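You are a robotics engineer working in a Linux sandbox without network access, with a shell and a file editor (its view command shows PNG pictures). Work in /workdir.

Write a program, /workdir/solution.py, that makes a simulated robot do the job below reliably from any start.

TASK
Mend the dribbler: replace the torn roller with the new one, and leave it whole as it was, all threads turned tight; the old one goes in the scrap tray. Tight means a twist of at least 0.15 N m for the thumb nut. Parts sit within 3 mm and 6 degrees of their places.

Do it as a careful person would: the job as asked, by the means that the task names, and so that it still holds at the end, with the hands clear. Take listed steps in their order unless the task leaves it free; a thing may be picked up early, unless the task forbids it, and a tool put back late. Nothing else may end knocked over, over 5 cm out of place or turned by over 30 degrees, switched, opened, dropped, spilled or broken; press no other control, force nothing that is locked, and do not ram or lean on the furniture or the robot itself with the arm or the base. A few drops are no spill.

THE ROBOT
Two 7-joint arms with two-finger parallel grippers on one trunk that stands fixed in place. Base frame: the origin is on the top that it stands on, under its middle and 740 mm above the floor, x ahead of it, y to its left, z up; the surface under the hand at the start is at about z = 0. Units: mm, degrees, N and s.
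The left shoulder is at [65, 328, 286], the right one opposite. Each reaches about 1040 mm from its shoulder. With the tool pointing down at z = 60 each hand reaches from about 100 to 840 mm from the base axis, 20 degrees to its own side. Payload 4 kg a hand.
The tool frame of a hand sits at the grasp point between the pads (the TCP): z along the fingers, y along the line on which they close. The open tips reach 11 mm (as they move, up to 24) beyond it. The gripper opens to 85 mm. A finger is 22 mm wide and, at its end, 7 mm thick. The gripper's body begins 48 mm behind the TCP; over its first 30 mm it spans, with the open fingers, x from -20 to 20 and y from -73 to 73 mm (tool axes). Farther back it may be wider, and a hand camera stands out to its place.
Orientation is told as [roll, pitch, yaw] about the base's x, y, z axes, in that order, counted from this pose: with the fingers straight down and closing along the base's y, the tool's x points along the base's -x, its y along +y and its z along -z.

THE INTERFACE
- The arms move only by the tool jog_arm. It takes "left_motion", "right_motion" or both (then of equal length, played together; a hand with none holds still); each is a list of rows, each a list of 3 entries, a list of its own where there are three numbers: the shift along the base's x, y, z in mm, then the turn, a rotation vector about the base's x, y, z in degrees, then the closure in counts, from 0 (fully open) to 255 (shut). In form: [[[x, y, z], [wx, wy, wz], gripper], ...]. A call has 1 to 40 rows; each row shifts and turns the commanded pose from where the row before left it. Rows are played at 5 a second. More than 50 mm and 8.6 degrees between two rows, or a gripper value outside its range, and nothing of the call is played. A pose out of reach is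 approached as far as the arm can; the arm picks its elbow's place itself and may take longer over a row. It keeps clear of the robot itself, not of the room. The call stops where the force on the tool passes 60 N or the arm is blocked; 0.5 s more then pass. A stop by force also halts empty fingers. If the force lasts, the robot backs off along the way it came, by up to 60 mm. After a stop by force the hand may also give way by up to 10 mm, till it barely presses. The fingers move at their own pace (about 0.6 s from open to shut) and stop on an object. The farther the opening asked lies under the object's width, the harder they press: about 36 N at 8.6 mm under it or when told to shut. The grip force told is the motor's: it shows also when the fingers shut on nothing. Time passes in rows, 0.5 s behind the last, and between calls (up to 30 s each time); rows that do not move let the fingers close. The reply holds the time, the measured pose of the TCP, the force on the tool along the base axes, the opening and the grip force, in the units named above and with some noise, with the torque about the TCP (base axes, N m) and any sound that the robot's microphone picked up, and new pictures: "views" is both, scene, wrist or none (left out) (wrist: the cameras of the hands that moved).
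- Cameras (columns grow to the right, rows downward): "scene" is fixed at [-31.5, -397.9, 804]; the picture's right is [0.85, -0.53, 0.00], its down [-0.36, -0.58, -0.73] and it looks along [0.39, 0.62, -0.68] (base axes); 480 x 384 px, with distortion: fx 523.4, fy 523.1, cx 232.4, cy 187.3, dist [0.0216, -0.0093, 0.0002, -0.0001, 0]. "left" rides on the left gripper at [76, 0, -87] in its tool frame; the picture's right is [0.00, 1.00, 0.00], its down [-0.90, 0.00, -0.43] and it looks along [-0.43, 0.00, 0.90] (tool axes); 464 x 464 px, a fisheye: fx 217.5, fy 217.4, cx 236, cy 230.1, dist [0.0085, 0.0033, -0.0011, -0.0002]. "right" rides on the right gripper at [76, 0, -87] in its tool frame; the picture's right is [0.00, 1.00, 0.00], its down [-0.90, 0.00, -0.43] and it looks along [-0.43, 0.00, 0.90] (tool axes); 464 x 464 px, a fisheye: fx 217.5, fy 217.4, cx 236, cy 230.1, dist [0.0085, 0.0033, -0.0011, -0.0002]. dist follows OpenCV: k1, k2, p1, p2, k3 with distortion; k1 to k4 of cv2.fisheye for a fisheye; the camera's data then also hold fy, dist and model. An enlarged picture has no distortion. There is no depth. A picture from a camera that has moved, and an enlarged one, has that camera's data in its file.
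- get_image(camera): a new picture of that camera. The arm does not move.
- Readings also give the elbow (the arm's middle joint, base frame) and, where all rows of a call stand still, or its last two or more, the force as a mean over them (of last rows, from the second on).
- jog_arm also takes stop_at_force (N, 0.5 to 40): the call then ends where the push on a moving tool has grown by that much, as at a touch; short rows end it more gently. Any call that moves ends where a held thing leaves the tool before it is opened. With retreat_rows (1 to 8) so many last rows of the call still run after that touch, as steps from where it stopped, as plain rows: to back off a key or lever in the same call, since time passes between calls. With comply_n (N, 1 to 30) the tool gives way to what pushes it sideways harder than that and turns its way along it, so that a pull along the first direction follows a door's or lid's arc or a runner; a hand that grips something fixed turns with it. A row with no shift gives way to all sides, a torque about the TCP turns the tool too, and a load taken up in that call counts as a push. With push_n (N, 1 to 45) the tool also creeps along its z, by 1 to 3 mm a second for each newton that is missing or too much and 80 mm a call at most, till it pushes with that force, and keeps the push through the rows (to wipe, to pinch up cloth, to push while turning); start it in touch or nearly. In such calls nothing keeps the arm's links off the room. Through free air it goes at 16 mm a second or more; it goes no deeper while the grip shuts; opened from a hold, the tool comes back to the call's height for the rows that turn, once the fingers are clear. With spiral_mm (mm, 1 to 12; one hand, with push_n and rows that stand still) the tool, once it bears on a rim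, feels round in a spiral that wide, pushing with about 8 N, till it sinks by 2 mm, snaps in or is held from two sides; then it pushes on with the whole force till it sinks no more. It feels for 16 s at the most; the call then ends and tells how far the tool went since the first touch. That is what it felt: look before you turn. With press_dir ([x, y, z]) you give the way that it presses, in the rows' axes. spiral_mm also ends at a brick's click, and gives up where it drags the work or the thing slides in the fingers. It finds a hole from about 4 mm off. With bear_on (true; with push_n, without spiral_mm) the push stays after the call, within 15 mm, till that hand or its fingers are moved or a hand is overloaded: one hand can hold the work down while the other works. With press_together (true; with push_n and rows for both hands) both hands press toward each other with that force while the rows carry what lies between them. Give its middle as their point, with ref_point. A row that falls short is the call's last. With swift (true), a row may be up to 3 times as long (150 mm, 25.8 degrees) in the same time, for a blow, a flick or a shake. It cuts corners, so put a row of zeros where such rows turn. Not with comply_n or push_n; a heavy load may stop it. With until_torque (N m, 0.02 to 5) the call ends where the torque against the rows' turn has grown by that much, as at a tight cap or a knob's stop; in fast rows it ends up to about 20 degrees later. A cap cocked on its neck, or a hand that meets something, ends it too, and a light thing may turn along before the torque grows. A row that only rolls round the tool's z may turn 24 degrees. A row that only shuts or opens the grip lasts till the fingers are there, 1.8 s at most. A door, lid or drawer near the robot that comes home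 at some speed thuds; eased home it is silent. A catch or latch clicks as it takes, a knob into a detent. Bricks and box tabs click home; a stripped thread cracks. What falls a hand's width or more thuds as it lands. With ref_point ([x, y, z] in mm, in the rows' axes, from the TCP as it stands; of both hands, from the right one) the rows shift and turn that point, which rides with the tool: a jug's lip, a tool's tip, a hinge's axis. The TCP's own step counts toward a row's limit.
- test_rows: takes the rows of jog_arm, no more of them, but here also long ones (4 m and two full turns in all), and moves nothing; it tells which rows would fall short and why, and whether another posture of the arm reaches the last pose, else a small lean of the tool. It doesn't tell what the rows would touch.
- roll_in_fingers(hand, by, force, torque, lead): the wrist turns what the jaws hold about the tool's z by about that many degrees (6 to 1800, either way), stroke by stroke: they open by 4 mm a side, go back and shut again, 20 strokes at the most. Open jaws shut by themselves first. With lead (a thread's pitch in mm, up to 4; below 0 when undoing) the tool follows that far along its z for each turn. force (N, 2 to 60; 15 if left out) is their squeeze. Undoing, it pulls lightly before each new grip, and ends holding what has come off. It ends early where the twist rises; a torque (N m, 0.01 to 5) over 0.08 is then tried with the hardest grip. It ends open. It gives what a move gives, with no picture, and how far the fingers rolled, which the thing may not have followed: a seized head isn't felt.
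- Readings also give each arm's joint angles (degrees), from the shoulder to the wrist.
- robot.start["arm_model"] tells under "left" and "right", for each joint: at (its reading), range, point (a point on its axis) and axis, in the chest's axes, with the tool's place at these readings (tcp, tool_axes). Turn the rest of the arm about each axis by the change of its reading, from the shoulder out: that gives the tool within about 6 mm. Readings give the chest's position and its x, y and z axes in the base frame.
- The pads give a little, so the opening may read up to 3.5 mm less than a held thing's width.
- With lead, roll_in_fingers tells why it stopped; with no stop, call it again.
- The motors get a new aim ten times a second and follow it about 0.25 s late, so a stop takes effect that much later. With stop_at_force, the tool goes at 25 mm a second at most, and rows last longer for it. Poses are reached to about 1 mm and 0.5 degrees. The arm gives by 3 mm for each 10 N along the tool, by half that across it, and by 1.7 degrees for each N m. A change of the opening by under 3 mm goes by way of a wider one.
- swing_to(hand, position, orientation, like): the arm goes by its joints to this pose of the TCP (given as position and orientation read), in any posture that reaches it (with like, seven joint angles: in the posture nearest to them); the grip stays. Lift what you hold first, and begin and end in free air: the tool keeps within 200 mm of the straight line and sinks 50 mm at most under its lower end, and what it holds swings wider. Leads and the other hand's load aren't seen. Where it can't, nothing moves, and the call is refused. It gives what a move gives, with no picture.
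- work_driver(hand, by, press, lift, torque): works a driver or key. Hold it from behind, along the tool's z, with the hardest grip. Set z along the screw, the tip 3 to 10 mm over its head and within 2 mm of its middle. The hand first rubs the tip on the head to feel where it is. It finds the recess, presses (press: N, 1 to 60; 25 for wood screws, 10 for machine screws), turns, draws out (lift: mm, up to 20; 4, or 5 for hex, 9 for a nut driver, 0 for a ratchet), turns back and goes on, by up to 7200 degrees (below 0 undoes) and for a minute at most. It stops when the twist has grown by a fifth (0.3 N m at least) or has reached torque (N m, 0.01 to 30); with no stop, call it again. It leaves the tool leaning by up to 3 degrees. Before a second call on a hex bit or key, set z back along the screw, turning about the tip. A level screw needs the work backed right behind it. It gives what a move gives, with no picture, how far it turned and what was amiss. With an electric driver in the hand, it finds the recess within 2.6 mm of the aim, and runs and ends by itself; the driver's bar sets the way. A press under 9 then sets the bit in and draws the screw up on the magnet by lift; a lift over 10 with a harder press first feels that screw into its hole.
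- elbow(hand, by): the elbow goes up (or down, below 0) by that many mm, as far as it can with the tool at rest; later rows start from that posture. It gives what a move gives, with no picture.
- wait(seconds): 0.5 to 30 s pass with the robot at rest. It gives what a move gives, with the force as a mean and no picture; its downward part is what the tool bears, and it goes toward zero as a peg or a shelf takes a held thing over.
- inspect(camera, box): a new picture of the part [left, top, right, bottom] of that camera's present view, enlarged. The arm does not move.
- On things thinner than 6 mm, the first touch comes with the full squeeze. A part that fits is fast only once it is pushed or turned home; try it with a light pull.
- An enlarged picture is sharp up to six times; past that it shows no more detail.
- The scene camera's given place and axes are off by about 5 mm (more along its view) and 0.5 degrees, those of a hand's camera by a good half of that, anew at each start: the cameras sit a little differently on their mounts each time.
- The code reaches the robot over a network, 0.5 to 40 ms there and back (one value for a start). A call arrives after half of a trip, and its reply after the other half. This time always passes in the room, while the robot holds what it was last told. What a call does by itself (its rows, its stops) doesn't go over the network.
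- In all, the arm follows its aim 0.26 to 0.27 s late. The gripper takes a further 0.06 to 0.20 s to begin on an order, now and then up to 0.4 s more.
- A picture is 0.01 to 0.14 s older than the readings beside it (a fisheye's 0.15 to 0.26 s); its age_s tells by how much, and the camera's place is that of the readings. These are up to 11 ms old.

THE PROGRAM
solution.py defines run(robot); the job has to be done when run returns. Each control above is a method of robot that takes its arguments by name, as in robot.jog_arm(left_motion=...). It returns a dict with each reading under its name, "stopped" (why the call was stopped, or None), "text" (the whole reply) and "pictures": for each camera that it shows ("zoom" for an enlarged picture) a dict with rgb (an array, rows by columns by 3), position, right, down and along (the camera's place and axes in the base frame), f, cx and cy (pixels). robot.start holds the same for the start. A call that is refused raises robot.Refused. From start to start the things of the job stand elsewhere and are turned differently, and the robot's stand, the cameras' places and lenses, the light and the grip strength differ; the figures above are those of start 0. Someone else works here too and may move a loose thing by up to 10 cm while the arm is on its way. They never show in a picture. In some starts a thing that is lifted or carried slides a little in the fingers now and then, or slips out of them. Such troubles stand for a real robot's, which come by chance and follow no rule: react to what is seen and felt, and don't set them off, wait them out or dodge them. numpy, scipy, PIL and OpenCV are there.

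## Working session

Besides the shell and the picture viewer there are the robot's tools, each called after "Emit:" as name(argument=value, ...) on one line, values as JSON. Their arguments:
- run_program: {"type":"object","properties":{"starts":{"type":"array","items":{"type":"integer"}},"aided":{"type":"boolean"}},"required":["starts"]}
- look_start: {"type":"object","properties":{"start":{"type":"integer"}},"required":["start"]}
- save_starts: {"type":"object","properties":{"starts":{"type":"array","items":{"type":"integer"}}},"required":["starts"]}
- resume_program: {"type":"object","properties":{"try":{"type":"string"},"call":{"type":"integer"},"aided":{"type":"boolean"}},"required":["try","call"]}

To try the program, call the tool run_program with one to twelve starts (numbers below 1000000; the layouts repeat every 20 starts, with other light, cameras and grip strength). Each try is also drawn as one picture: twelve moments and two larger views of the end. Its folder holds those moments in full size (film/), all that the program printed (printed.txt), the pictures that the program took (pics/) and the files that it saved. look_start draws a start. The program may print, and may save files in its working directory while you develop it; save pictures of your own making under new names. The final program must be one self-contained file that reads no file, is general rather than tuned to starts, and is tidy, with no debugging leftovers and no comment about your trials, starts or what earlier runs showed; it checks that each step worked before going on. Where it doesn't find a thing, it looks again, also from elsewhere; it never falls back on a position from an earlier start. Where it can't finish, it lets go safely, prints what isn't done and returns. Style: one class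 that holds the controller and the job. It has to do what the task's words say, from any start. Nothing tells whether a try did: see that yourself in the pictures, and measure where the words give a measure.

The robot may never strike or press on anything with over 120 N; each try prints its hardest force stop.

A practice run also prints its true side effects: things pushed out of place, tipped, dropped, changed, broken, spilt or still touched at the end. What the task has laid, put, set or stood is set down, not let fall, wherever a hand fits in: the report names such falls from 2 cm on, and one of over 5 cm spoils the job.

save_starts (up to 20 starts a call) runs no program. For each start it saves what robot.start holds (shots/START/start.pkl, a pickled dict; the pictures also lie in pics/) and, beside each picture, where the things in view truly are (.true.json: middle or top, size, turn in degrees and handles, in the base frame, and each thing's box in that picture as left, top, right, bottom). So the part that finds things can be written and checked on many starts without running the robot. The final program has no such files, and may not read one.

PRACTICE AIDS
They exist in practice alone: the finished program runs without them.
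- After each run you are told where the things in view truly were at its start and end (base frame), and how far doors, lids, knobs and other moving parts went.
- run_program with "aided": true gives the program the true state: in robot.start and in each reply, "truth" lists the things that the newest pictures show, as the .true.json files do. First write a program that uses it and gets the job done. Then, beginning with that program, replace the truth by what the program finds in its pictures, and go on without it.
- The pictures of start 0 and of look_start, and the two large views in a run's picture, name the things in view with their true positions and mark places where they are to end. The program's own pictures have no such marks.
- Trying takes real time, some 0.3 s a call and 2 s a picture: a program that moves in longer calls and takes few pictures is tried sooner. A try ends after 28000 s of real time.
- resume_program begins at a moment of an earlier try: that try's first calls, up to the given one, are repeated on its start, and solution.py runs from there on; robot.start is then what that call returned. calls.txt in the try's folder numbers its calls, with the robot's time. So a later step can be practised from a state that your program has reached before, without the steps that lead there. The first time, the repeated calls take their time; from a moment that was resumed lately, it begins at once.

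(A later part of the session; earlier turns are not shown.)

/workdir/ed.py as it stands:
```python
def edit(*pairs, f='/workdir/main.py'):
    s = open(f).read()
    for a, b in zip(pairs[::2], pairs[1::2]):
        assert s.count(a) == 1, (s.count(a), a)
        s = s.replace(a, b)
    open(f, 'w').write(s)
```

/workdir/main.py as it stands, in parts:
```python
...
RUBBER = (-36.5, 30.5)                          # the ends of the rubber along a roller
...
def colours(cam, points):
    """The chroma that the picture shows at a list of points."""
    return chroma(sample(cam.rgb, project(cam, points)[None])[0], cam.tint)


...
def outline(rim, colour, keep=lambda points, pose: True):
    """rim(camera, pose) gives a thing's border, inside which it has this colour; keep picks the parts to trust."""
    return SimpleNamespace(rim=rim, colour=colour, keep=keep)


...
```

```bash
cd /workdir && sed -n 850,1230p main.py
```

```text
        raise LookupError(f'the hand did not get to {goal[:3, 3].round()}')

    def move(self, goal, step=35.):
        self.follow(self.way_to(goal, step))

    def feel_to(self, goal, step=1.5, force=3.):
        """Moves gently towards the goal. Tells whether something was touched on the way."""
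        return self.play(self.rows_along(self.way_to(goal, step)), stop_at_force=force)

    def set_fingers(self, opening):
        self.opening = opening
        if opening > SHUT:
            self.load, self.slack = None, 0.
        self.play([self.row()])

    def grips_width(self, item):
        return -5 < self.reading('gripper_width') - item.width < 2.5

    def raise_elbow(self):
        if not self.load and abs(self.wrist() - self.last_joint()) > 25:
            self.reply = self.robot.elbow(hand=self.hand, by=300)

    def glide(self, goal, step=45.):
        """Moves through free air, turning the way that the wrist has room for, and keeps the elbow up."""
        self.raise_elbow()
        self.follow(self.roomy_way_to(goal, step))
        self.raise_elbow()

    def can_visit(self, goal):
        """Whether the arm can bring the tool down to the goal, and away again."""
        over, back = level(z=80) @ goal, goal @ level(z=-45)
        way = self.roomy_way_to(over, 45)[::3] + [over, goal, back, righted(level(z=70) @ back)]
        return 'fall short' not in self.robot.test_rows(**{f'{self.hand}_motion': self.rows_along(way)})['text']

    def choose(self, plans):
        """Of plans that each begin with a cost and a tool pose, the cheapest that the arm can carry out."""
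        plans = sorted(plans, key=lambda plan: plan[0])[:200]
        costs = np.array([plan[0] for plan in plans], float)
        for _ in range(8):
            best = plans[costs.argmin()]
            if self.can_visit(best[1]):
                return best
            costs += [30 * likeness(plan[1], best[1]) ** .5 for plan in plans]
        return plans[0]

    def safe_height(self, start, end):
        """How high the tool must be on a straight way between two poses to pass over all that stands there."""
        way = end[:2, 3] - start[:2, 3]
        share = np.clip((GRID[..., :2] - start[:2, 3]) @ way / max(way @ way, 1e-6), 0, 1)
        distance = norm(GRID[..., :2] - start[:2, 3] - share[..., None] * way, axis=-1)
        heights = self.heights()
        return max(heights[distance < 75].max() + 48, heights[distance < 110].max() - 40)

    def travel(self, goal, opening=None, step=45.):
        """Goes to the goal over whatever stands between. The goal is raised if it is lower than is safe."""
        safe = self.safe_height(self.aim, goal)
        if self.aim[2, 3] < safe - 4:
            self.move(righted(level(z=safe - self.aim[2, 3]) @ self.aim), 25)
        self.opening = opening or self.opening
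        self.glide(level(z=max(safe - goal[2, 3], 0)) @ goal, step)

    def carry(self, goal):
        """Takes the load to over the goal, all the way as low as is safe, so that it has not far to fall."""
        way = self.roomy_way_to(goal, 18)
        heights = ndimage.maximum_filter(np.maximum(self.heights(), 26), 7) + 10 + self.slack
        body = np.vstack([hand_points(self.load.width), apply(self.held, solid(self.load.bounds))])
        swept = np.array([apply(level(z=-pose[2, 3]) @ pose, body) for pose in way])
        lowest = ndimage.maximum_filter1d((heights[cells(swept)] - swept[..., 2]).max(1), 3)
        lowest[0] = max(lowest[0], self.aim[2, 3])
        steps = np.arange(len(way))
        profile = (lowest - 22 * abs(steps - steps[:, None])).max(1)
        way = [level(z=z - pose[2, 3]) @ pose for z, pose in zip(profile, way)]
        self.follow(self.way_to(way[0], 15) + way)

    def stand_aside(self):
        high = level(z=400 - self.aim[2, 3]) @ self.aim
        if not self.stretch(high):
            self.move(high)
        self.travel(self.upright(self.aside[self.hand][:3, 3], np.clip(self.wrist(), -140, 140)), step=25)

    def change_to(self, hand):
        if hand != self.hand:
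            self.stand_aside()
            self.use(hand)

    def unflip_wrist(self):
        """Swings the wrist back if it has come to bend the other way, which leaves it no room to roll."""
        usual = self.robot.start[f'{self.hand}_joint angles']
        for spin in (0, 90, -90, 180):
            if self.reading('joint angles')[5] * usual[5] > 0:
                return
            with suppress(LookupError):
                self.stand_aside()
            if self.aim[2, 3] < 230:
                raise LookupError('the arm has no room to turn its wrist back')
            *arm, twist, bend, roll = self.reading('joint angles')
            like = usual if spin else [*arm, wrap(twist + 180), -bend, wrap(roll + 180)]
            with suppress(self.robot.Refused):
                self.reply = self.robot.swing_to(hand=self.hand, position=self.aside[self.hand][:3, 3].tolist(),
                                                 orientation=[0, 0, float(wrap(tool_yaw(self.aim) + spin))], like=like)
            self.aim = self.tool()

    # ------------------------------------------------------------ looking

    def camera(self, picture):
        tint = table_tint(self.robot.start['pictures'][self.hand])
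        return camera(picture, self.tool() @ self.mounts[self.hand], tint)

    def look(self):
        return self.camera(self.robot.get_image(camera=self.hand)['pictures'][self.hand])

    def look_close(self, points):
        """An enlarged picture of these points, taken with the arm at rest, with the fingers masked."""
        self.play([self.row()] * 2)
        whole = self.camera(self.robot.start['pictures'][self.hand])
        px = project(whole, points)
        half = np.clip(np.ptp(px, axis=0).max() / 2 + 14, 45, 150)
        middle = np.clip((px.min(0) + px.max(0)) / 2, half, whole.rgb.shape[0] - half)
        area = [int(v) for v in (*(middle - half), *(middle + half))]
        cam = self.camera(self.robot.inspect(camera=self.hand, box=area)['pictures']['zoom'])
        cam.hidden = np.zeros(cam.rgb.shape[:2], np.uint8)
        for side in (-1, 1):
            finger = finger_points(self.reading('gripper_width') - 1, side, 45)
            fill_hull(cam.hidden, project(cam, apply(self.tool(), finger)))
        return cam

    def note(self, view):
        """Notes what the view shows to stand on the table."""
        self.view = view
        clutter = np.where(view.bare, 0., np.where(wooden(view.c), 12., 32.))
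        clutter[shadow(view, apply(self.dribbler, np.vstack([PLATE, box(-25, 25, -58, 58, 0, 72)])))] = 0
        self.clutter[view.seen] = ndimage.median_filter(clutter, 3)[view.seen]
        return view

    def survey(self, x=40, y=-50, yaw=0):
        """Looks at the table from high over a place in the dribbler's frame."""
        stand = self.dribbler @ level(x, y, 330, yaw) @ DOWN
        self.travel(self.upright(stand[:3, 3], np.clip(self.wrist(stand), -160, 160)), None if self.load else WIDE)
        view = self.note(from_above(self.look(), laden=bool(self.load)))
        if not self.load and (yaw == 0 or self.leaflet is None):
            self.leaflet = spot_leaflet(view, self.dribbler) or self.leaflet
        return view

    def search(self, spot):
        """Surveys the table from one place after another till spot(view) gives something."""
        for stand in ((40, -50, 0), (40, -190, 0), (-30, -50, 180), (-50, 60, 0), (0, -120, -90)):
            found = spot(self.survey(*stand))
            if found is not None:
                return found
        return None

    def look_round(self, spot):
        """Looks four ways from where the hand is, till spot(view) gives something."""
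        for wrist in np.copysign(1, self.wrist()) * np.array([135, 45, -45, -135]):
            self.glide(self.upright(self.aim[:3, 3], wrist))
            found = spot(from_above(self.look()))
            if found is not None:
                return found
        return None

    def inland(self):
        """How far each cell lies inside what is known to be table; beyond that there may be walls."""
        known = [GRID[self.clutter == 0]] + [apply(self.shoulder(hand), ring(130, 0)) for hand in self.mounts]
        if self.leaflet:
            known.append(apply(self.leaflet.pose, box(0, LEAFLET_DEPTH - 40, *self.leaflet.span, 0, 0)))
        return ndimage.distance_transform_edt(footprint(np.vstack(known))) * CELL

    def heights(self):
        """How high things stand on each cell of the table."""
        heights = self.clutter.copy()
        for block in BODY + COVER * self.covered:
            covered = footprint(apply(self.dribbler, block))
            heights[covered] = np.maximum(heights[covered], block[:, 2].max())
        if self.leaflet:
            x, y, _ = np.moveaxis(apply(inv(self.leaflet.pose), GRID), -1, 0)
            under = (x > -3) & (x < LEAFLET_DEPTH) & (y > self.leaflet.span[0]) & (y < self.leaflet.span[1])
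            heights[under] = np.minimum((x[under] + 3) * LEAFLET_SLOPE, 268)
        return heights

    def spot_part(self, view, item, near):
        """Where the view shows such a part, if it lay on the table; of equal ones, the nearest to `near`."""
        needed = np.where(self.inland() > 40, .62, np.inf)
        for hand in self.mounts:
            needed[away(self.shoulder(hand)) < 120] = np.inf
        for cheek, stud in zip(CHEEKS, self.studs):
            needed[shadow(view, apply(self.dribbler, cheek))] += .25
            if item is NUT and stud.has_nut:
                needed[shadow(view, apply(stud.seat, NUT.bounds))] = np.inf
        ranked = []
        for merit, pose in sightings(view, item):
            doubt = sum(gap(pose, lead) < 25 for lead in self.false_leads)
            if merit > needed[cells(pose[:3, 3])] and doubt < 3:
                ranked.append((gap(pose, near) + 200 * doubt - 1500 * merit, pose))
        return min(ranked, key=lambda entry: entry[0])[1] if ranked else None

    def find(self, item, near):
        """Roughly where a loose part lies. If it is not round the dribbler, both hands look farther afield."""
        def spot(view):
            return self.spot_part(self.note(view), item, near)

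        rough = self.search(spot)
        for hand in (self.worker, self.helper):
            if rough is None:
                self.change_to(hand)
                self.stand_aside()
                rough = self.look_round(spot)
        self.change_to(self.worker)
        return required(rough, item.name)

    def look_down_on(self, item, rough):
        """Spots a part again from as nearly over it as the hand can safely get."""
        reach = away(self.shoulder())
        score = np.where((self.inland() > 150) & (reach > 270) & (reach < 560), -away(rough), -np.inf)
        self.travel(self.upright(peak(score) + 300 * UP, 0), WIDE)
        again = self.spot_part(self.note(from_above(self.look())), item, rough)
        if again is None or gap(again, rough) > 130:
            raise LookupError(f'the {item.name} is not where it seemed to be')
        return again

    def locate(self, item, guesses, over):
        """Looks at a part from two sides, ending at the tool pose `over`, and gives its exact pose."""
        beside = min((over @ level(y=side) for side in (55, -55)),
                     key=lambda pose: max(self.safe_height(pose, pose), 120) + gap(pose, self.dribbler) / 10)
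        cams, fits = [], []
        for pose in (beside, over):
            self.travel(pose, item.opening)
            if self.aim[2, 3] > pose[2, 3] + 20:
                self.travel(pose)
            cams.append(self.look_close(np.vstack([apply(guess, item.bounds) for guess in guesses])))
        for guess in guesses:
            fits.append(fit_part(cams, item, guess))
            if fits[-1][1] > .85:
                break
        pose, quality = max(fits, key=lambda found: found[1])
        if quality < .55:
            raise LookupError(f'the {item.name} is not where it was')
        return pose

    def doubt_load(self):
        self.slack = .8 * np.ptp(self.load.bounds, axis=0).max()

    def measure_load(self):
        """Finds anew how the part lies in the fingers, and lays it aside if that cannot be told."""
        tool, item = self.tool(), self.load
        cam = self.look_close(apply(tool @ self.held, item.bounds))
        pose, quality = best_fit([cam], tool @ self.held, item.outlines, [3, .4, 3, .1, 3, .4], tool[:3, :3])
        if quality > .4:
            self.held, self.slack = inv(tool) @ pose, 0.
        else:
            self.doubt_load()
        if self.slack or not self.lies_square():
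            self.park()
            raise LookupError(f'the {item.name} did not lie as it should in the fingers')

    # ------------------------------------------------------------ taking and putting down

    def plan_grasp(self, item, pose, seat):
        """The tool pose, opening and kind of hold that take the part most squarely, with room for the hand."""
        self.clutter[shadow(self.view, apply(pose, item.bounds))] = 0
        crowded = crowding(self.heights(), self.inland())
        plans = []
        for kind, narrower in product([item] + [BRIDGE_ENDWAYS, BRIDGE_BY_FOOT] * (item is BRIDGE), (0, 6)):
            hand = hand_points(kind.opening - narrower)
            for cost, grasp in grasps(kind, pose):
                cost += crowded(apply(grasp, hand)) + self.strain(grasp) + narrower / 4
                cost += sum(12 * likeness(grasp, failed) for failed in self.failed_grasps)
                if seat is not None and grasp[:3, 2] @ pose[:3, 2] < -.8:
                    cost += self.strain(seat @ inv(pose) @ grasp)
                plans.append((cost, grasp, kind.opening - narrower, kind))
        return self.choose(plans)[1:]

    def take(self, item, pose, grasp):
        """Comes down round a part from over it, shuts the fingers on it and lifts it."""
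        opening = self.opening
        if self.feel_to(grasp, 5, 4) and apply(inv(grasp), self.aim[:3, 3])[2] > -9:
            self.move(self.aim @ level(z=-1.5))     # a finger stands on something beside the part
            self.set_fingers(item.width + 3)
            self.feel_to(grasp, 2, 4)
        arrived = (abs(apply(inv(grasp), self.tool()[:3, 3])) < [6, 4, 7]).all()
        if arrived:
            self.set_fingers(SHUT)
        if arrived and self.grips_width(item):
            self.load, self.held = item, inv(self.tool()) @ pose
            self.held[1, 3] = (inv(grasp) @ pose)[1, 3]
            if item in (NEW_ROLLER, TORN_ROLLER):
                self.held = unrolled(self.held, -UP)
            if not self.feel_to(level(z=25) @ self.aim, 5, 15):
                return
        self.set_fingers(opening)
        self.move(self.aim @ level(z=-30))
        raise LookupError(f'the fingers did not get the {item.name}')

    def pick_up(self, item, rough, seat=None):
        """Locates a part that was spotted and takes it, with a last look just before the hand comes down."""
        self.false_leads.append(rough)
        if gap(rough, frame(self.view.eye)) > 280:
            rough = self.look_down_on(item, rough)
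        self.clutter[shadow(self.view, apply(rough, item.bounds * 1.15))] = 0
        grasp, opening, _ = self.plan_grasp(item, rough, seat)
        if not self.inland()[cells(apply(grasp, hand_points(opening)))].all():
            raise LookupError(f'the {item.name} lies too near the edge of the table')
        self.failed_grasps.append(grasp)
        pose = self.locate(item, guesses_from(self.view.eye, item, rough), level(z=80) @ grasp)
        under = [stud for stud in self.studs if item is NUT and gap(pose, stud.seat) < 3]
        if under and under[0].has_nut:
            raise LookupError('the thumb nut that was seen is not a loose one')
        self.false_leads.pop()
        if under and pose[2, 2] > .9:
            return self.unscrew(under[0], THREAD_RISE - 1)
        first = self.failed_grasps.pop()
        grasp, opening, item = self.plan_grasp(item, pose, seat)
        self.failed_grasps += [first, grasp]
        self.travel(grasp @ level(z=-70), opening)
        self.move(grasp @ level(z=-42))
        cam = self.look_close(apply(pose, item.bounds))
        still, quality = fit_pose([cam], pose, item.outlines, [4, 4, .01, .01, .01, 3])
        if quality < .45 or gap(still, pose) > 4:
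            raise LookupError(f'the {item.name} has moved')
        self.take(item, pose, grasp)
        self.failed_grasps.clear()

    def fetch(self, item, near, seat=None):
        """Finds a loose part and picks it up. The other hand brings it back if it has strayed out of reach."""
        rough = self.find(item, near)
        if self.stretch(self.plan_grasp(item, rough, seat)[0]) > 4 or gap(rough, self.aside[self.helper]) < 180:
            self.change_to(self.helper)
            self.pick_up(item, rough)
            self.park()
            raise LookupError(f'the {item.name} had strayed out of reach')
        self.pick_up(item, rough, seat)

    def lies_square(self):
        """Whether the load lies in the fingers so that it can be seated."""
        return self.held[2, 2] < -np.cos(np.radians(8)) and abs(self.held[0, 3]) < 11

    def hold(self, item, seat):
        """Gets a part squarely into the fingers, if need be by laying it down and taking it anew."""
        for _ in range(4):
            if not self.load:
                self.fetch(item, seat, None if item is NUT else seat)
            if self.lies_square():
                return
            self.park()
        raise LookupError(f'the {item.name} cannot be taken squarely')

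    def laying_pose(self):
        """The tool pose that lays the load down at the origin, as nearly upright as the hand can lean.

        A bridge that is held by a foot is set on its edge.
        """
        tool = inv(self.held)
        lean = wanted = wrap(np.degrees(np.arctan2(tool[2, 0], -tool[2, 2])) - 80) + 80
        if self.load is BRIDGE_BY_FOOT:
            wanted = lean - 130 if lean < 190 else lean - 230
        tool = frame(axes=turn((np.clip(wanted, *LEANS) - lean) * tool[:3, 1])) @ tool
        body = np.vstack([hand_points(self.load.width), apply(self.held, self.load.bounds)])
        return level(0, 0, -apply(tool, body)[:, 2].min(), heading(self.aim) - heading(tool)) @ tool

    def free_place(self):
        """The tool pose that lays the load on bare table near the dribbler, with room for it and for the hand."""
        item, heights = self.load, self.heights()
        clear = ndimage.distance_transform_edt(ndimage.binary_closing(heights == 0)) * CELL
        open_air = ndimage.distance_transform_edt(heights < 80) * CELL
        cost = away(self.aim) / 40 + np.maximum(item.room - clear, 0) / 4 + np.maximum(135 - open_air, 0) / 10
        for pose, distance in ((self.dribbler, 220), (self.shoulder(self.worker), 600)):
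            cost += np.maximum(away(pose) - distance, 0) / 15
        keep_off = [(self.shoulder(self.worker), 290), (self.shoulder(self.helper), 220), (level(), 190),
                    (self.aside[self.helper], 260)]
        for pose, distance in keep_off + [(place, 60) for place in self.bad_places]:
            cost += np.maximum(distance + 50 - away(pose), 0) / 40 + np.maximum(distance - away(pose), 0) / 4
        roomy = clear[::5, ::5] > .7 * item.room
        if not roomy.any():
            raise LookupError('there is no free place on the table')
        places = GRID[::5, ::5][roomy]
        crossed = heights[cells(np.linspace(self.aim[:3, 3], places, 24))] > 0
        cost = cost[::5, ::5][roomy] + crossed.mean(0) * away(self.aim)[::5, ::5][roomy] / 20
        flat, hand = self.laying_pose(), hand_points(item.opening)
        tall = ndimage.maximum_filter(np.where(heights > 40, heights + 10, 0), 15)
        crowded = crowding(np.maximum(heights, tall), self.inland())
        goals = [(cost[k], level(*places[k], yaw) @ flat) for k in np.argsort(cost)[:80] for yaw in range(0, 360, 45)]
```

```bash
cd /workdir && sed -n 1230,1600p main.py; cat dev.py build.sh
```

```text
        def awkwardness(goal):
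            near_helper = max(250 - gap(goal @ level(z=-WRIST), self.shoulder(self.helper)), 0)
            return crowded(apply(goal, hand)) + 2 * self.strain(goal) + near_helper / 20

        if item is BRIDGE_BY_FOOT:                  # it must be taken again there, from the side
            goals = [(cost + min(awkwardness(grasp) for _, grasp in grasps(BRIDGE, goal @ self.held)), goal)
                     for cost, goal in goals]
        return self.choose([(cost + awkwardness(goal), goal) for cost, goal in goals])[1]

    def lay(self, goal):
        """Lowers the load till it rests, with the tool at about the goal, and lets go."""
        item = self.load
        self.move(level(z=18 + self.slack) @ goal, 20)
        if not self.feel_to(level(z=-10) @ goal, 2.5) or self.aim[2, 3] > goal[2, 3] + 15 + self.slack:
            self.doubt_load()
            raise LookupError(f'the {item.name} did not come to rest where it should')
        self.clutter[footprint(apply(self.aim @ self.held, item.bounds))] = 32
        if item is BRIDGE_BY_FOOT:
            self.bad_places.append(self.aim @ self.held)
        self.set_fingers(item.opening)
        self.move(level(z=45) @ self.aim, 15)

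    def look_past_load(self, points):
        """An enlarged picture of these points, with the load masked too."""
        cam = self.look_close(points)
        fill_hull(cam.hidden, project(cam, apply(self.tool() @ self.held, self.load.bounds * 1.1)))
        return cam

    def park(self):
        """Lays the load on the bare table."""
        item = self.load
        for _ in range(5):
            goal = self.free_place()
            try:
                self.carry(goal)
                ground = np.vstack([ring(share * item.room, 0) for share in (.3, .5)]) + goal[:3, 3] * [1, 1, 0]
                cam = self.look_past_load(ground)
                shown = ground[visible(cam, project(cam, ground)[None])[0]]
                if goal[2, 2] > -.85 or len(shown) == 0 or not_table(colours(cam, shown)).mean() < .25:
                    return self.lay(goal)
            except LookupError:
                if not self.load:
                    raise
            self.bad_places.append(goal)
        raise RuntimeError(f'the {item.name} cannot be put down')

    def clear_away(self, item):
        """Lays a loose part on the table, unless it has already come to lie clear of the dribbler."""
        if not self.load:
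            rough = self.find(item, self.dribbler)
            if not footprint(apply(self.dribbler, box(-90, 80, -115, 115, 0, 0)))[cells(rough[:3, 3])]:
                return
            self.pick_up(item, rough)
        self.park()

    def persist(self, step, *arguments):
        """Does a step, and begins it anew if a part turns out not to be where it should."""
        for _ in range(10):
            try:
                if self.worker and not self.load:
                    self.change_to(self.worker)
                    self.unflip_wrist()
                return step(*arguments)
            except LookupError as trouble:
                print(f'Trying again: {trouble}.')
        raise RuntimeError('the step failed every time')

    # ------------------------------------------------------------ getting ready

    def get_ready(self):
        views = []
        for hand in ('left', 'right'):
            self.use(hand)
            views.append(from_above(self.look()))
        seen = [pose for pose in map(spot_dribbler, views) if pose is not None]
        self.dribbler = seen[-1] if seen else self.seek_dribbler()
        for view in views:
            self.note(view)
        self.aside = {hand: self.waiting_place(hand) for hand in self.mounts}
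        right_reaches = gap(self.dribbler, self.shoulder('right')) < 620
        self.worker, self.helper = ('right', 'left') if right_reaches else ('left', 'right')
        self.use(self.helper)

    def seek_dribbler(self):
        """Looks all round with each hand, from higher up."""
        for hand in ('right', 'left'):
            self.use(hand)
            self.move(level(z=400 - self.aim[2, 3]) @ self.aim)
            pose = self.look_round(spot_dribbler)
            if pose is not None:
                return pose
        raise RuntimeError('the dribbler is not to be seen')

    def waiting_place(self, hand):
        """A place for a hand that is high and away from the work, but well over the table."""
        reach = away(self.shoulder(hand))
        score = np.minimum(self.inland(), 160) * 2 + np.minimum(away(self.dribbler), 360) - reach / 10
        return frame(peak(np.where((reach > 215) & (reach < 450) & (GRID[..., 0] >= 230), score, -np.inf)) + 400 * UP)

    def calibrate(self):
        """Finds the dribbler's exact pose and the camera's on the hand from views all round."""
        self.dribbler = required(self.search(spot_dribbler), 'dribbler')
        cams, sense = [], 1 if self.wrist() > 0 else -1
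        for wrist, x, y, z in ((135, 40, -50, 175), (135, 30, 45, 125), (45, 30, -45, 150),
                               (-45, 30, 45, 130), (-45, 40, -50, 175), (-135, 30, 45, 150)):
            self.travel(self.upright(self.dribbler[:3, 3], sense * wrist) @ DOWN @ level(x, y, z) @ DOWN)
            cams.append(self.look_close(apply(self.dribbler, np.vstack([PLATE, *STUDS]))))

        def scene(x):
            pose, slip = self.dribbler @ level(x[0], x[1], 0, x[2]), nudged(np.eye(4), x[3:])
            moved = [SimpleNamespace(**{**vars(cam), 'pose': cam.pose @ slip}) for cam in cams]
            return [(cam, *item) for cam in moved
                    for item in ((pose, PLATE_OUTLINE), (pose @ BRIDGE_SEAT, BRIDGE_OUTLINE))]

        x, quality = fit(scene, [8, 8, 5, 3, 3, 3, .5, .5, .5])
        if quality < .5:
            raise LookupError('the dribbler does not look as it should')
        self.dribbler = self.dribbler @ level(x[0], x[1], 0, x[2])
        self.mounts[self.hand] = self.mounts[self.hand] @ nudged(np.eye(4), x[3:])
        for stud, seat in zip(self.studs, NUT_SEATS):
            stud.seat = self.dribbler @ seat

    # ------------------------------------------------------------ the thumb nuts

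    def straddle(self, stud, rise):
        """Puts the open fingers round a nut that is this high over its seat, with the wrist in the middle."""
        self.travel(self.upright(stud.seat[:3, 3] + 65 * UP, 0), NUT_OPENING)
        if self.feel_to(self.upright(stud.seat[:3, 3] + (rise + NUT.hold + 7) * UP, 0), 5, 4):
            self.move(level(z=30) @ self.aim)
            raise LookupError('something is in the way of the fingers at a thumb nut')

    def regrip(self, stud, rise, wrist):
        """Lets go of a nut on its stud, rolls the wrist to this angle and takes the nut again."""
        self.opening = NUT_OPENING
        over = self.upright(stud.seat[:3, 3] + (rise + NUT.hold + 7) * UP, self.wrist())
        rows = [self.row()] * 2 + self.rows_along(self.way_to(over)) + self.rolling(wrist - self.wrist())
        if self.play(rows + [self.row(-7 * UP)]) or not self.settle():
            raise LookupError('the fingers met something at a thumb nut')
        self.set_fingers(SHUT)
        stud.has_nut = self.grips_width(NUT)
        if not stud.has_nut:
            self.set_fingers(NUT_OPENING)
            raise LookupError('the thumb nut is not on its stud')

    def comes_off(self):
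        """Pulls lightly at the nut in the fingers, and tells whether it follows."""
        before = self.tool()[2, 3]
        self.play([self.row(5 * UP)] + [self.row()] * 3)
        follows = self.tool()[2, 3] - before > 3 and self.reading('mean force')[2] > -3
        self.play([self.row(-5 * UP)])
        return follows

    def unscrew(self, stud, start=0.):
        """Begins with the nut this high over its seat, and ends with it off its thread, in the fingers."""
        self.straddle(stud, start)
        for stroke in range(24):
            rise = min(start + stroke * STROKE_RISE, THREAD_RISE)
            self.regrip(stud, rise, -SWING)
            self.play(self.rolling(2 * SWING) + [self.row(STROKE_RISE * UP)])
            if rise > THREAD_RISE - 1.5 and self.comes_off() and self.grips_width(NUT):
                self.load, self.held, stud.has_nut = NUT, DOWN @ level(z=-NUT.hold), False
                return
        raise RuntimeError('a thumb nut does not come off')

    def take_nut_off(self, stud):
        if stud.has_nut:
            self.survey()
            self.unscrew(stud)
        self.clear_away(NUT)

    def put_nut_on(self, stud):
        """Lowers a nut over the stud, down to where the thread begins."""
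        self.hold(NUT, stud.seat)
        self.measure_load()
        start = stud.seat[:3, 3] + THREAD_RISE * UP
        axes = self.upright(start, np.clip(self.wrist(), -SWING, SWING))[:3, :3]
        goal = frame(start - axes @ self.held[:3, 3], axes)
        self.carry(goal)
        self.move(level(z=14) @ goal, 15)
        self.feel_to(level(z=-4) @ goal)
        if self.aim[2, 3] > goal[2, 3] + 4.5:
            self.play([self.row()] * 5, push_n=8, spiral_mm=4)
        if not -3.5 < self.aim[2, 3] - goal[2, 3] < 4.5:
            self.park()
            raise LookupError('the thumb nut did not go over the stud')
        self.set_fingers(NUT_OPENING)
        stud.has_nut = True

    def start_thread(self, stud):
        """Turns a nut that lies on its stud till it holds against a pull."""
        self.straddle(stud, THREAD_RISE)
        for _ in range(5):
            self.regrip(stud, THREAD_RISE, SWING)
            self.play([self.row(-2 * UP)] + self.rolling(-2 * SWING), until_torque=.15)
            if not self.comes_off():
                return
        self.set_fingers(NUT_OPENING)
        stud.has_nut = False
        raise LookupError('the thread does not take the thumb nut')

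    def bears_twist(self, stud):
        """Turns the nut on in small steps, and tells whether it stands firm against the full twist."""
        self.regrip(stud, 0, 40)
        twists = [0.]
        for _ in range(26):
            self.play(self.rolling(-3) + [self.row()])
            twists.append(self.reading('moment')[2])
            if np.mean(twists[-2:]) > TIGHT:
                return True
        return np.convolve(twists, np.ones(3) / 3).max() > .19

    def nut_is_down(self, stud):
        """Lets go of a nut and feels for its top with the shut fingers."""
        top = frame(apply(stud.seat, [0, 0, NUT.bounds[:, 2].max() + TIP]), self.aim[:3, :3])
        self.set_fingers(NUT_OPENING)
        self.move(level(z=10) @ top, 15)
        self.set_fingers(SHUT)
        touched = self.feel_to(level(z=-4) @ top)
        rise = self.aim[2, 3] - top[2, 3]
        self.move(level(z=25) @ top, 15)
        return touched and rise < 2

    def screw_on(self, stud):
        if not stud.has_nut:
            self.put_nut_on(stud)
        self.start_thread(stud)
        for stroke in range(1, 20):
            self.regrip(stud, max(THREAD_RISE - stroke * STROKE_RISE, 0), SWING)
            rows = [self.row(-STROKE_RISE * UP)] + self.rolling(-2 * SWING)
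            if self.play(rows, until_torque=.15) and self.bears_twist(stud):
                break
        else:
            raise RuntimeError('a thumb nut does not get tight')
        if not self.nut_is_down(stud):
            self.unscrew(stud)
            raise LookupError('the thumb nut jammed on its thread')

    # ------------------------------------------------------------ the bridge and the rollers

    def take_bridge_off(self):
        self.clear_away(BRIDGE)
        self.covered = False

    def take_torn_roller(self):
        """Takes it from its seat or, if the fingers find nothing there, from wherever it lies."""
        pose = self.dribbler @ ROLLER_SEAT
        grasp = min((pose @ level(z=TORN_ROLLER.hold, yaw=yaw) @ DOWN for yaw in (0, 180)), key=self.strain)
        self.travel(level(z=45) @ grasp, TORN_ROLLER.opening)
        try:
            self.take(TORN_ROLLER, pose, grasp)
        except LookupError:
            self.fetch(TORN_ROLLER, self.dribbler)

    def lies_in(self, tray):
        """Whether the last survey shows the torn roller inside the tray."""
        roller = self.spot_part(self.view, TORN_ROLLER, tray)
        if roller is not None and (abs(apply(inv(tray) @ roller, [[-48, 0, 0], [48, 0, 0]])) > TRAY.max(0)).any():
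            return False
        return not is_empty(self.view.cam, tray)

    def scrap_torn_roller(self):
        tray = required(self.search(spot_tray), 'scrap tray')
        if self.load:
            self.measure_load()
        elif self.roller_out and self.lies_in(tray):
            return
        else:
            self.take_torn_roller()
            self.roller_out = True
        goal = min((tray @ level(z=13, yaw=yaw) @ inv(self.held) for yaw in (0, 180)), key=self.strain)
        self.carry(goal)
        cam = self.look_past_load(apply(tray, TRAY))
        exact, quality = fit_pose([cam], tray, [TRAY_OUTLINE], [10, 10, .01, .01, .01, 8])
        if quality < .4:
            raise LookupError('the scrap tray has moved')
        self.lay(exact @ inv(tray) @ goal)
        if is_empty(self.look_close(apply(exact, TRAY)), exact):
            raise LookupError('the torn roller is not in the scrap tray')

    def bring_over(self, seat, height):
        """Carries the load to this height over its seat, and gives the tool pose that seats it."""
        self.carry(seat @ inv(self.held))
        self.measure_load()
        goal = seat @ inv(self.held)
        self.move(level(z=height) @ goal, 15)
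        return goal

    def check_seated(self, item, seat):
        self.move(level(z=30) @ self.aim, 15)
        error = inv(seat) @ self.locate(item, [seat], level(z=25) @ self.aim)
        if norm(error[:3, 3]) > 4.5 or norm(turn_vector(error[:3, :3])) > 4:
            raise LookupError(f'the {item.name} does not sit right')

    def seat_new_roller(self):
        seat = self.dribbler @ ROLLER_SEAT
        self.hold(NEW_ROLLER, seat)
        goal = self.bring_over(seat, 15)
        self.feel_to(level(z=-2.5) @ goal)
        for swing in (1.5, 3):
            if self.aim[2, 3] < goal[2, 3] + 3:
                break
            along = seat[:3, 0] * swing / 8
            wiggle = [self.row(along)] * 8 + [self.row(-along)] * 16 + [self.row(along)] * 8
            self.play([self.row()] * 3 + wiggle, push_n=3)
            self.feel_to(level(z=-2.5) @ goal)
        if self.aim[2, 3] > goal[2, 3] + 3:
            self.park()
            raise LookupError('the new roller did not go into its seat')
        self.set_fingers(NEW_ROLLER.opening)
        self.check_seated(NEW_ROLLER, seat)

    def seat_bridge(self):
        seat = self.dribbler @ BRIDGE_SEAT
        self.hold(BRIDGE, seat)
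        goal = self.bring_over(seat, 28)
        self.feel_to(level(z=-3) @ goal, 2, 4)
        if self.aim[2, 3] > goal[2, 3] + 3:
            self.play([self.row()] * 5, push_n=8, spiral_mm=4)
        if self.aim[2, 3] > goal[2, 3] + 3:
            self.park()
            raise LookupError('the bridge did not go over the studs')
        self.set_fingers(BRIDGE.opening)
        self.check_seated(BRIDGE, seat)
        self.covered = True

    # ------------------------------------------------------------ the job

    def let_go(self):
        """Lays down what the hand still holds, and takes the hand clear."""
        try:
            if self.load:
                self.park()
            self.set_fingers(max(self.opening, NUT_OPENING))
            self.move(level(z=np.clip(250 - self.aim[2, 3], 0, 130)) @ self.aim)
        except (LookupError, RuntimeError, self.robot.Refused) as trouble:
            print(f'The hand could not be taken clear: {trouble}.')

    def mend(self):
        steps = [
            ('find the dribbler', self.get_ready),
            ('measure where it stands', self.calibrate),
            ('take the first nut off', self.take_nut_off, self.studs[0]),
            ('take the second nut off', self.take_nut_off, self.studs[1]),
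            ('take the bridge off', self.take_bridge_off),
            ('put the torn roller in the scrap tray', self.scrap_torn_roller),
            ('seat the new roller', self.seat_new_roller),
            ('put the bridge back', self.seat_bridge),
            ('screw the first nut tight', self.screw_on, self.studs[0]),
            ('screw the second nut tight', self.screw_on, self.studs[1]),
        ]
        for done, (_, *step) in enumerate(steps):
            try:
                self.persist(*step)
            except Exception as trouble:
                print(f'Stopped: {trouble}. Not done: {"; ".join(name for name, *_ in steps[done:])}.')
                break
        else:
            print('The dribbler is mended.')
        self.let_go()


def run(robot):
    DribblerMender(robot).mend()


# ======================= DEV HARNESS =======================
import pickle, time, traceback
np.set_printoptions(precision=2, suppress=True, linewidth=200)
_LOG = open('log.txt', 'w')
_S = SimpleNamespace(n=0, truth=[], m=None, depth=0, pics=[], clock=0)
def log(*a):
    _print(' ' * _S.depth, *a, file=_LOG); _LOG.flush()
_print = print
def print(*a):
    _print(f'[{_S.n} t={_S.clock:.0f}]', *a); log('!!', *a)
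def P(p):
    if isinstance(p, np.ndarray) and p.shape == (4, 4):
        q = p @ DOWN if p[2, 2] < 0 else p
        return f'{p[:3, 3]} {Rotation.from_matrix(q[:3, :3]).as_euler("xyz", degrees=True)}'
    if isinstance(p, np.ndarray) and p.size > 20: return '[..]'
    if hasattr(p, 'name'): return p.name
    if isinstance(p, tuple): return ' '.join(map(P, p))
    if isinstance(p, (SimpleNamespace, list)) or callable(p): return '.'
    return str(p)
class Proxy:
    def __init__(s, r): s.r = r; s.start = r.start; s.Refused = r.Refused
    def __getattr__(s, name):
        def f(**k):
            r = getattr(s.r, name)(**k); _S.n += 1; m = _S.m; h = m.hand
            if r.get('truth'): _S.truth = r['truth']
            if h + '_position' in r:
                _S.clock = r['clock']
                rows = k.get(h + '_motion', [])
                o = {a: b for a, b in k.items() if 'motion' not in a}
                log(f'#{_S.n} {r["clock"]:.0f} {len(rows)}r', o or '', r[h + '_position'], r[h + '_orientation'], 'F', r.get(h + '_mean force', r[h + '_contact_force']), 'M', r[h + '_moment'], 'w', r[h + '_gripper_width'], 'j7', r[h + '_joint angles'][6], 'ez', round(r[h + '_elbow'][2]), (r['stopped'] or '')[:110])
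                extra = [l for l in r['text'].split('\n') if l and not l.startswith(('left_', 'right_', 'chest', 'clock')) and 'truth' not in l[:10]]
                extra = [l for l in extra if any(w in l.lower() for w in ('sound', 'thud', 'click', 'crack', 'hear', 'spiral', 'sank', 'short', 'reach'))]
                if extra: log('   >>', ' | '.join(extra)[:300])
            else:
                log(f'#{_S.n}', name, k if name != 'test_rows' else r['text'][:150].replace('\n', ' '))
            return r
        return f
def truth(*names):
    for t in _S.truth:
        if any(n in t['name'] for n in names): log('   TRUTH', t['name'], t.get('centre'), t.get('yaw'), t.get('tilt'))
def _wrap(name, after=None):
    f = getattr(DribblerMender, name)
    def g(self, *a, **k):
        log('>', name, *map(P, a)); _S.depth += 1
        try:
            r = f(self, *a, **k)
            if r is not None and name not in ('survey',): log('=', P(r))
            if after: after(self, r, *a)
            return r
        finally: _S.depth -= 1
    setattr(DribblerMender, name, g)
def _keep(name):
    f = getattr(DribblerMender, name)
    def g(self, *a):
        cam = f(self, *a)
        _S.pics.append((_S.n, {k: v for k, v in vars(cam).items() if k != 'rgb'} | {'hidden': None if cam.hidden is None else np.packbits(cam.hidden)},
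                        dict(tool=self.tool(), held=self.held, load=self.load and self.load.name, dribbler=self.dribbler, truth=_S.truth, mount=self.mounts[self.hand])))
        pickle.dump(_S.pics, open('pics.pkl', 'wb'))
        return cam
    setattr(DribblerMender, name, g)
_keep('look'); _keep('look_close')
_fit = fit
def fit(scene, spread, reaches=(24, 12, 6, 3)):
    x, q = _fit(scene, spread, reaches); log('   fit', x, round(q, 2)); return x, q
for _n in ('stand_aside', 'survey', 'plan_grasp', 'take', 'fetch', 'find', 'pick_up', 'carry', 'change_to', 'look_down_on', 'look_round', 'lay', 'park', 'unscrew', 'put_nut_on', 'bears_twist', 'screw_on', 'straddle', 'start_thread', 'nut_is_down', 'free_place', 'scrap_torn_roller', 'bring_over', 'check_seated', 'seat_new_roller', 'seat_bridge', 'spot_part', 'let_go'):
    if hasattr(DribblerMender, _n): _wrap(_n)
_wrap('calibrate', lambda m, r: (log('dribbler', P(m.dribbler), 'mount', m.mounts[m.hand][:3, 3]), truth('bridge')))
_wrap('locate', lambda m, r, item, *a: truth(item.name))
_wrap('measure_load', lambda m, r: (log('held', P(m.held), 'world', P(m.tool() @ m.held)), truth(m.load.name)))
def run(robot):
    m = _S.m = DribblerMender(Proxy(robot))
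    if 'TWEAK' in globals(): TWEAK(m)
    try:
        m.mend()
    except Exception:
        print(traceback.format_exc())
    print('end')
#!/bin/sh
cat main.py dev.py $1 > solution.py
```

```bash
cd /workdir && cp main.py main_v9pre.py && cat > e34.py <<'EOF'
from ed import edit
edit('''    """The two sides of a roller's rubber, its end at the gear and its plain end, by their colours."""
    return [outline(rubber_rim, sides, lambda p, _: (p[:, 0] > RUBBER[0]) & (p[:, 0] < RUBBER[1])),
            outline(rubber_rim, ends, lambda p, _: p[:, 0] >= RUBBER[1]),
            outline(rubber_rim, ends, lambda p, _: p[:, 0] <= RUBBER[0])]
''', '''    """The sides and the ends of a roller's rubber, by their colours."""
    return [outline(rubber_rim, sides, lambda p, _: (p[:, 0] > RUBBER[0]) & (p[:, 0] < RUBBER[1])),
            outline(rubber_rim, ends, lambda p, _: (p[:, 0] <= RUBBER[0]) | (p[:, 0] >= RUBBER[1]))]
''')
EOF
cat ed.py; python3 e34.py; python3 -m pyflakes main.py 2>&1 | head; ./build.sh; python3 -c "import ast;ast.parse(open('solution.py').read())"; cat tw2.py; echo ------; cat tw6.py; df -h . | tail -1
```

```text
def edit(*pairs, f='/workdir/main.py'):
    s = open(f).read()
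    for a, b in zip(pairs[::2], pairs[1::2]):
        assert s.count(a) == 1, (s.count(a), a)
        s = s.replace(a, b)
    open(f, 'w').write(s)
python3.13: No module named pyflakes

# fault injection: DROPS[start] = {(item, nth carry of it): row at which the fingers open}
def inject(m, drops):
    count = {}
    carry, proxy = m.carry, m.robot
    def rigged(goal):
        name = m.load.name; count[name] = count.get(name, 0) + 1
        at = drops.get((name, count[name]))
        if at is None: return carry(goal)
        real = Proxy.__getattr__(proxy, 'jog_arm')
        def jog(**k):
            del proxy.jog_arm
            rows = k[m.hand + '_motion']
            first = next(i for i, r in enumerate(rows) if np.hypot(*r[0][:2]) > .3 or i == len(rows) - 1)
            n = min(max(first + at if at >= 0 else len(rows) + at, 0), len(rows) - 1)
            wide = int((85 - m.load.width - 14) * 3)
            rows = rows[:n] + [[r[0], r[1], wide] for r in (rows + [m.row()] * 3)[n:n + 2]] + [[[0, 0, 0], [0, 0, 0], wide]] * 3
            print('INJECTED drop of', name, 'row', n, 'of', len(k[m.hand + '_motion']))
            r = real(**{m.hand + '_motion': rows})
            r = real(**{m.hand + '_motion': [[[0, 0, 0], [0, 0, 0], 255]]})
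            return dict(r, stopped='the held thing left the tool')
        proxy.jog_arm = jog
        return carry(goal)
    m.carry = rigged
def TWEAK(m):
    rng = np.random.default_rng(int(m.robot.start['pictures']['right']['rgb'].astype(int).sum()) + SEED)
    keys = [('thumb nut', 1), ('thumb nut', 2), ('thumb nut', 3), ('thumb nut', 4), ('bridge', 1), ('bridge', 2), ('torn roller', 1), ('new roller', 1)]
    p = np.array([1, 1, 1, 1, 2, 2, 4, 3.]); p /= p.sum()
    drops = {keys[k]: int(rng.choice([2, 3, 4, 6, 8, 10, -2, -3, -5])) for k in rng.choice(len(keys), COUNT, replace=False, p=p)}
    print('DROPS', drops)
    inject(m, drops)
SEED, COUNT = 1, 2
------

# upset the bridge on purpose, several times per start
_say = print
def print(*a):
    (log if str(a[0]).startswith('Trying') else _say)(*(('!!',) + a if str(a[0]).startswith('Trying') else a))
class TooLong(Exception): pass
def fling(m, rng):
    goal = m.free_place()
    place = goal[:3, 3] * [1, 1, 0] + [0, 0, 95]
    roll = rng.choice([-1, 1])
    base = m.upright(place, 0 if rng.random() < 2 else 0)
    for wrist in rng.permutation([90, -90, 0]):
        base = m.upright(place, wrist)
        tilted = base @ pitched(-85) if (base @ pitched(-85))[2, 0] > 0 else base @ pitched(85)
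        m.carry(base); m.move(base)
        if m.can_visit(tilted) and crowding(m.heights(), m.inland())(apply(tilted, hand_points(50))) < 5: break
    log('FLING', P(tilted))
    m.move(tilted)
    m.set_fingers(50)
    m.play([m.row()] * 3)
    m.move(righted(level(z=80) @ m.aim))
def run(robot):
    m = _S.m = DribblerMender(Proxy(robot))
    rng = np.random.default_rng(int(robot.start['pictures']['right']['rgb'].astype(int).sum()) + SEED)
    seat = None
    try:
        m.persist(m.get_ready); m.persist(m.calibrate)
        for stud in m.studs:
            m.persist(m.take_nut_off, stud)
        seat = m.dribbler @ BRIDGE_SEAT
        m.persist(m.hold, BRIDGE, seat); m.persist(m.clear_away, BRIDGE); m.covered = False
        for k in range(COUNT):
            # take it with the hand leaning back
            keep = globals()['bridge_grasps']
            globals()['bridge_grasps'] = lambda item, pose: [(0, pose @ level(0, 0, 17, yaw) @ pitched(-30) @ level(z=TIP) @ DOWN) for yaw in (0, 180) if item is BRIDGE]
            try:
                m.persist(m.fetch, BRIDGE, seat)
            finally:
                globals()['bridge_grasps'] = keep
            try:
                fling(m, rng)
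            except LookupError as e:
                print('(harness', e, ')')
            n0, tries = _S.n, []
            def again():
                tries.append(1)
                if _S.n - n0 > 250: raise TooLong
                m.hold(BRIDGE, seat)
            try:
                m.persist(again)
                print('OK calls', n0, _S.n, 'tries', len(tries))
                m.persist(m.clear_away, BRIDGE)
            except (RuntimeError, TooLong) as e:
                print('FAILED calls', n0, _S.n, e)
                truth('bridge')
                break
    except Exception:
        print(traceback.format_exc()[-600:])
    m.let_go()
SEED, COUNT = 2, 4
/dev/vda        252G  2.6G   79G   4% /
```

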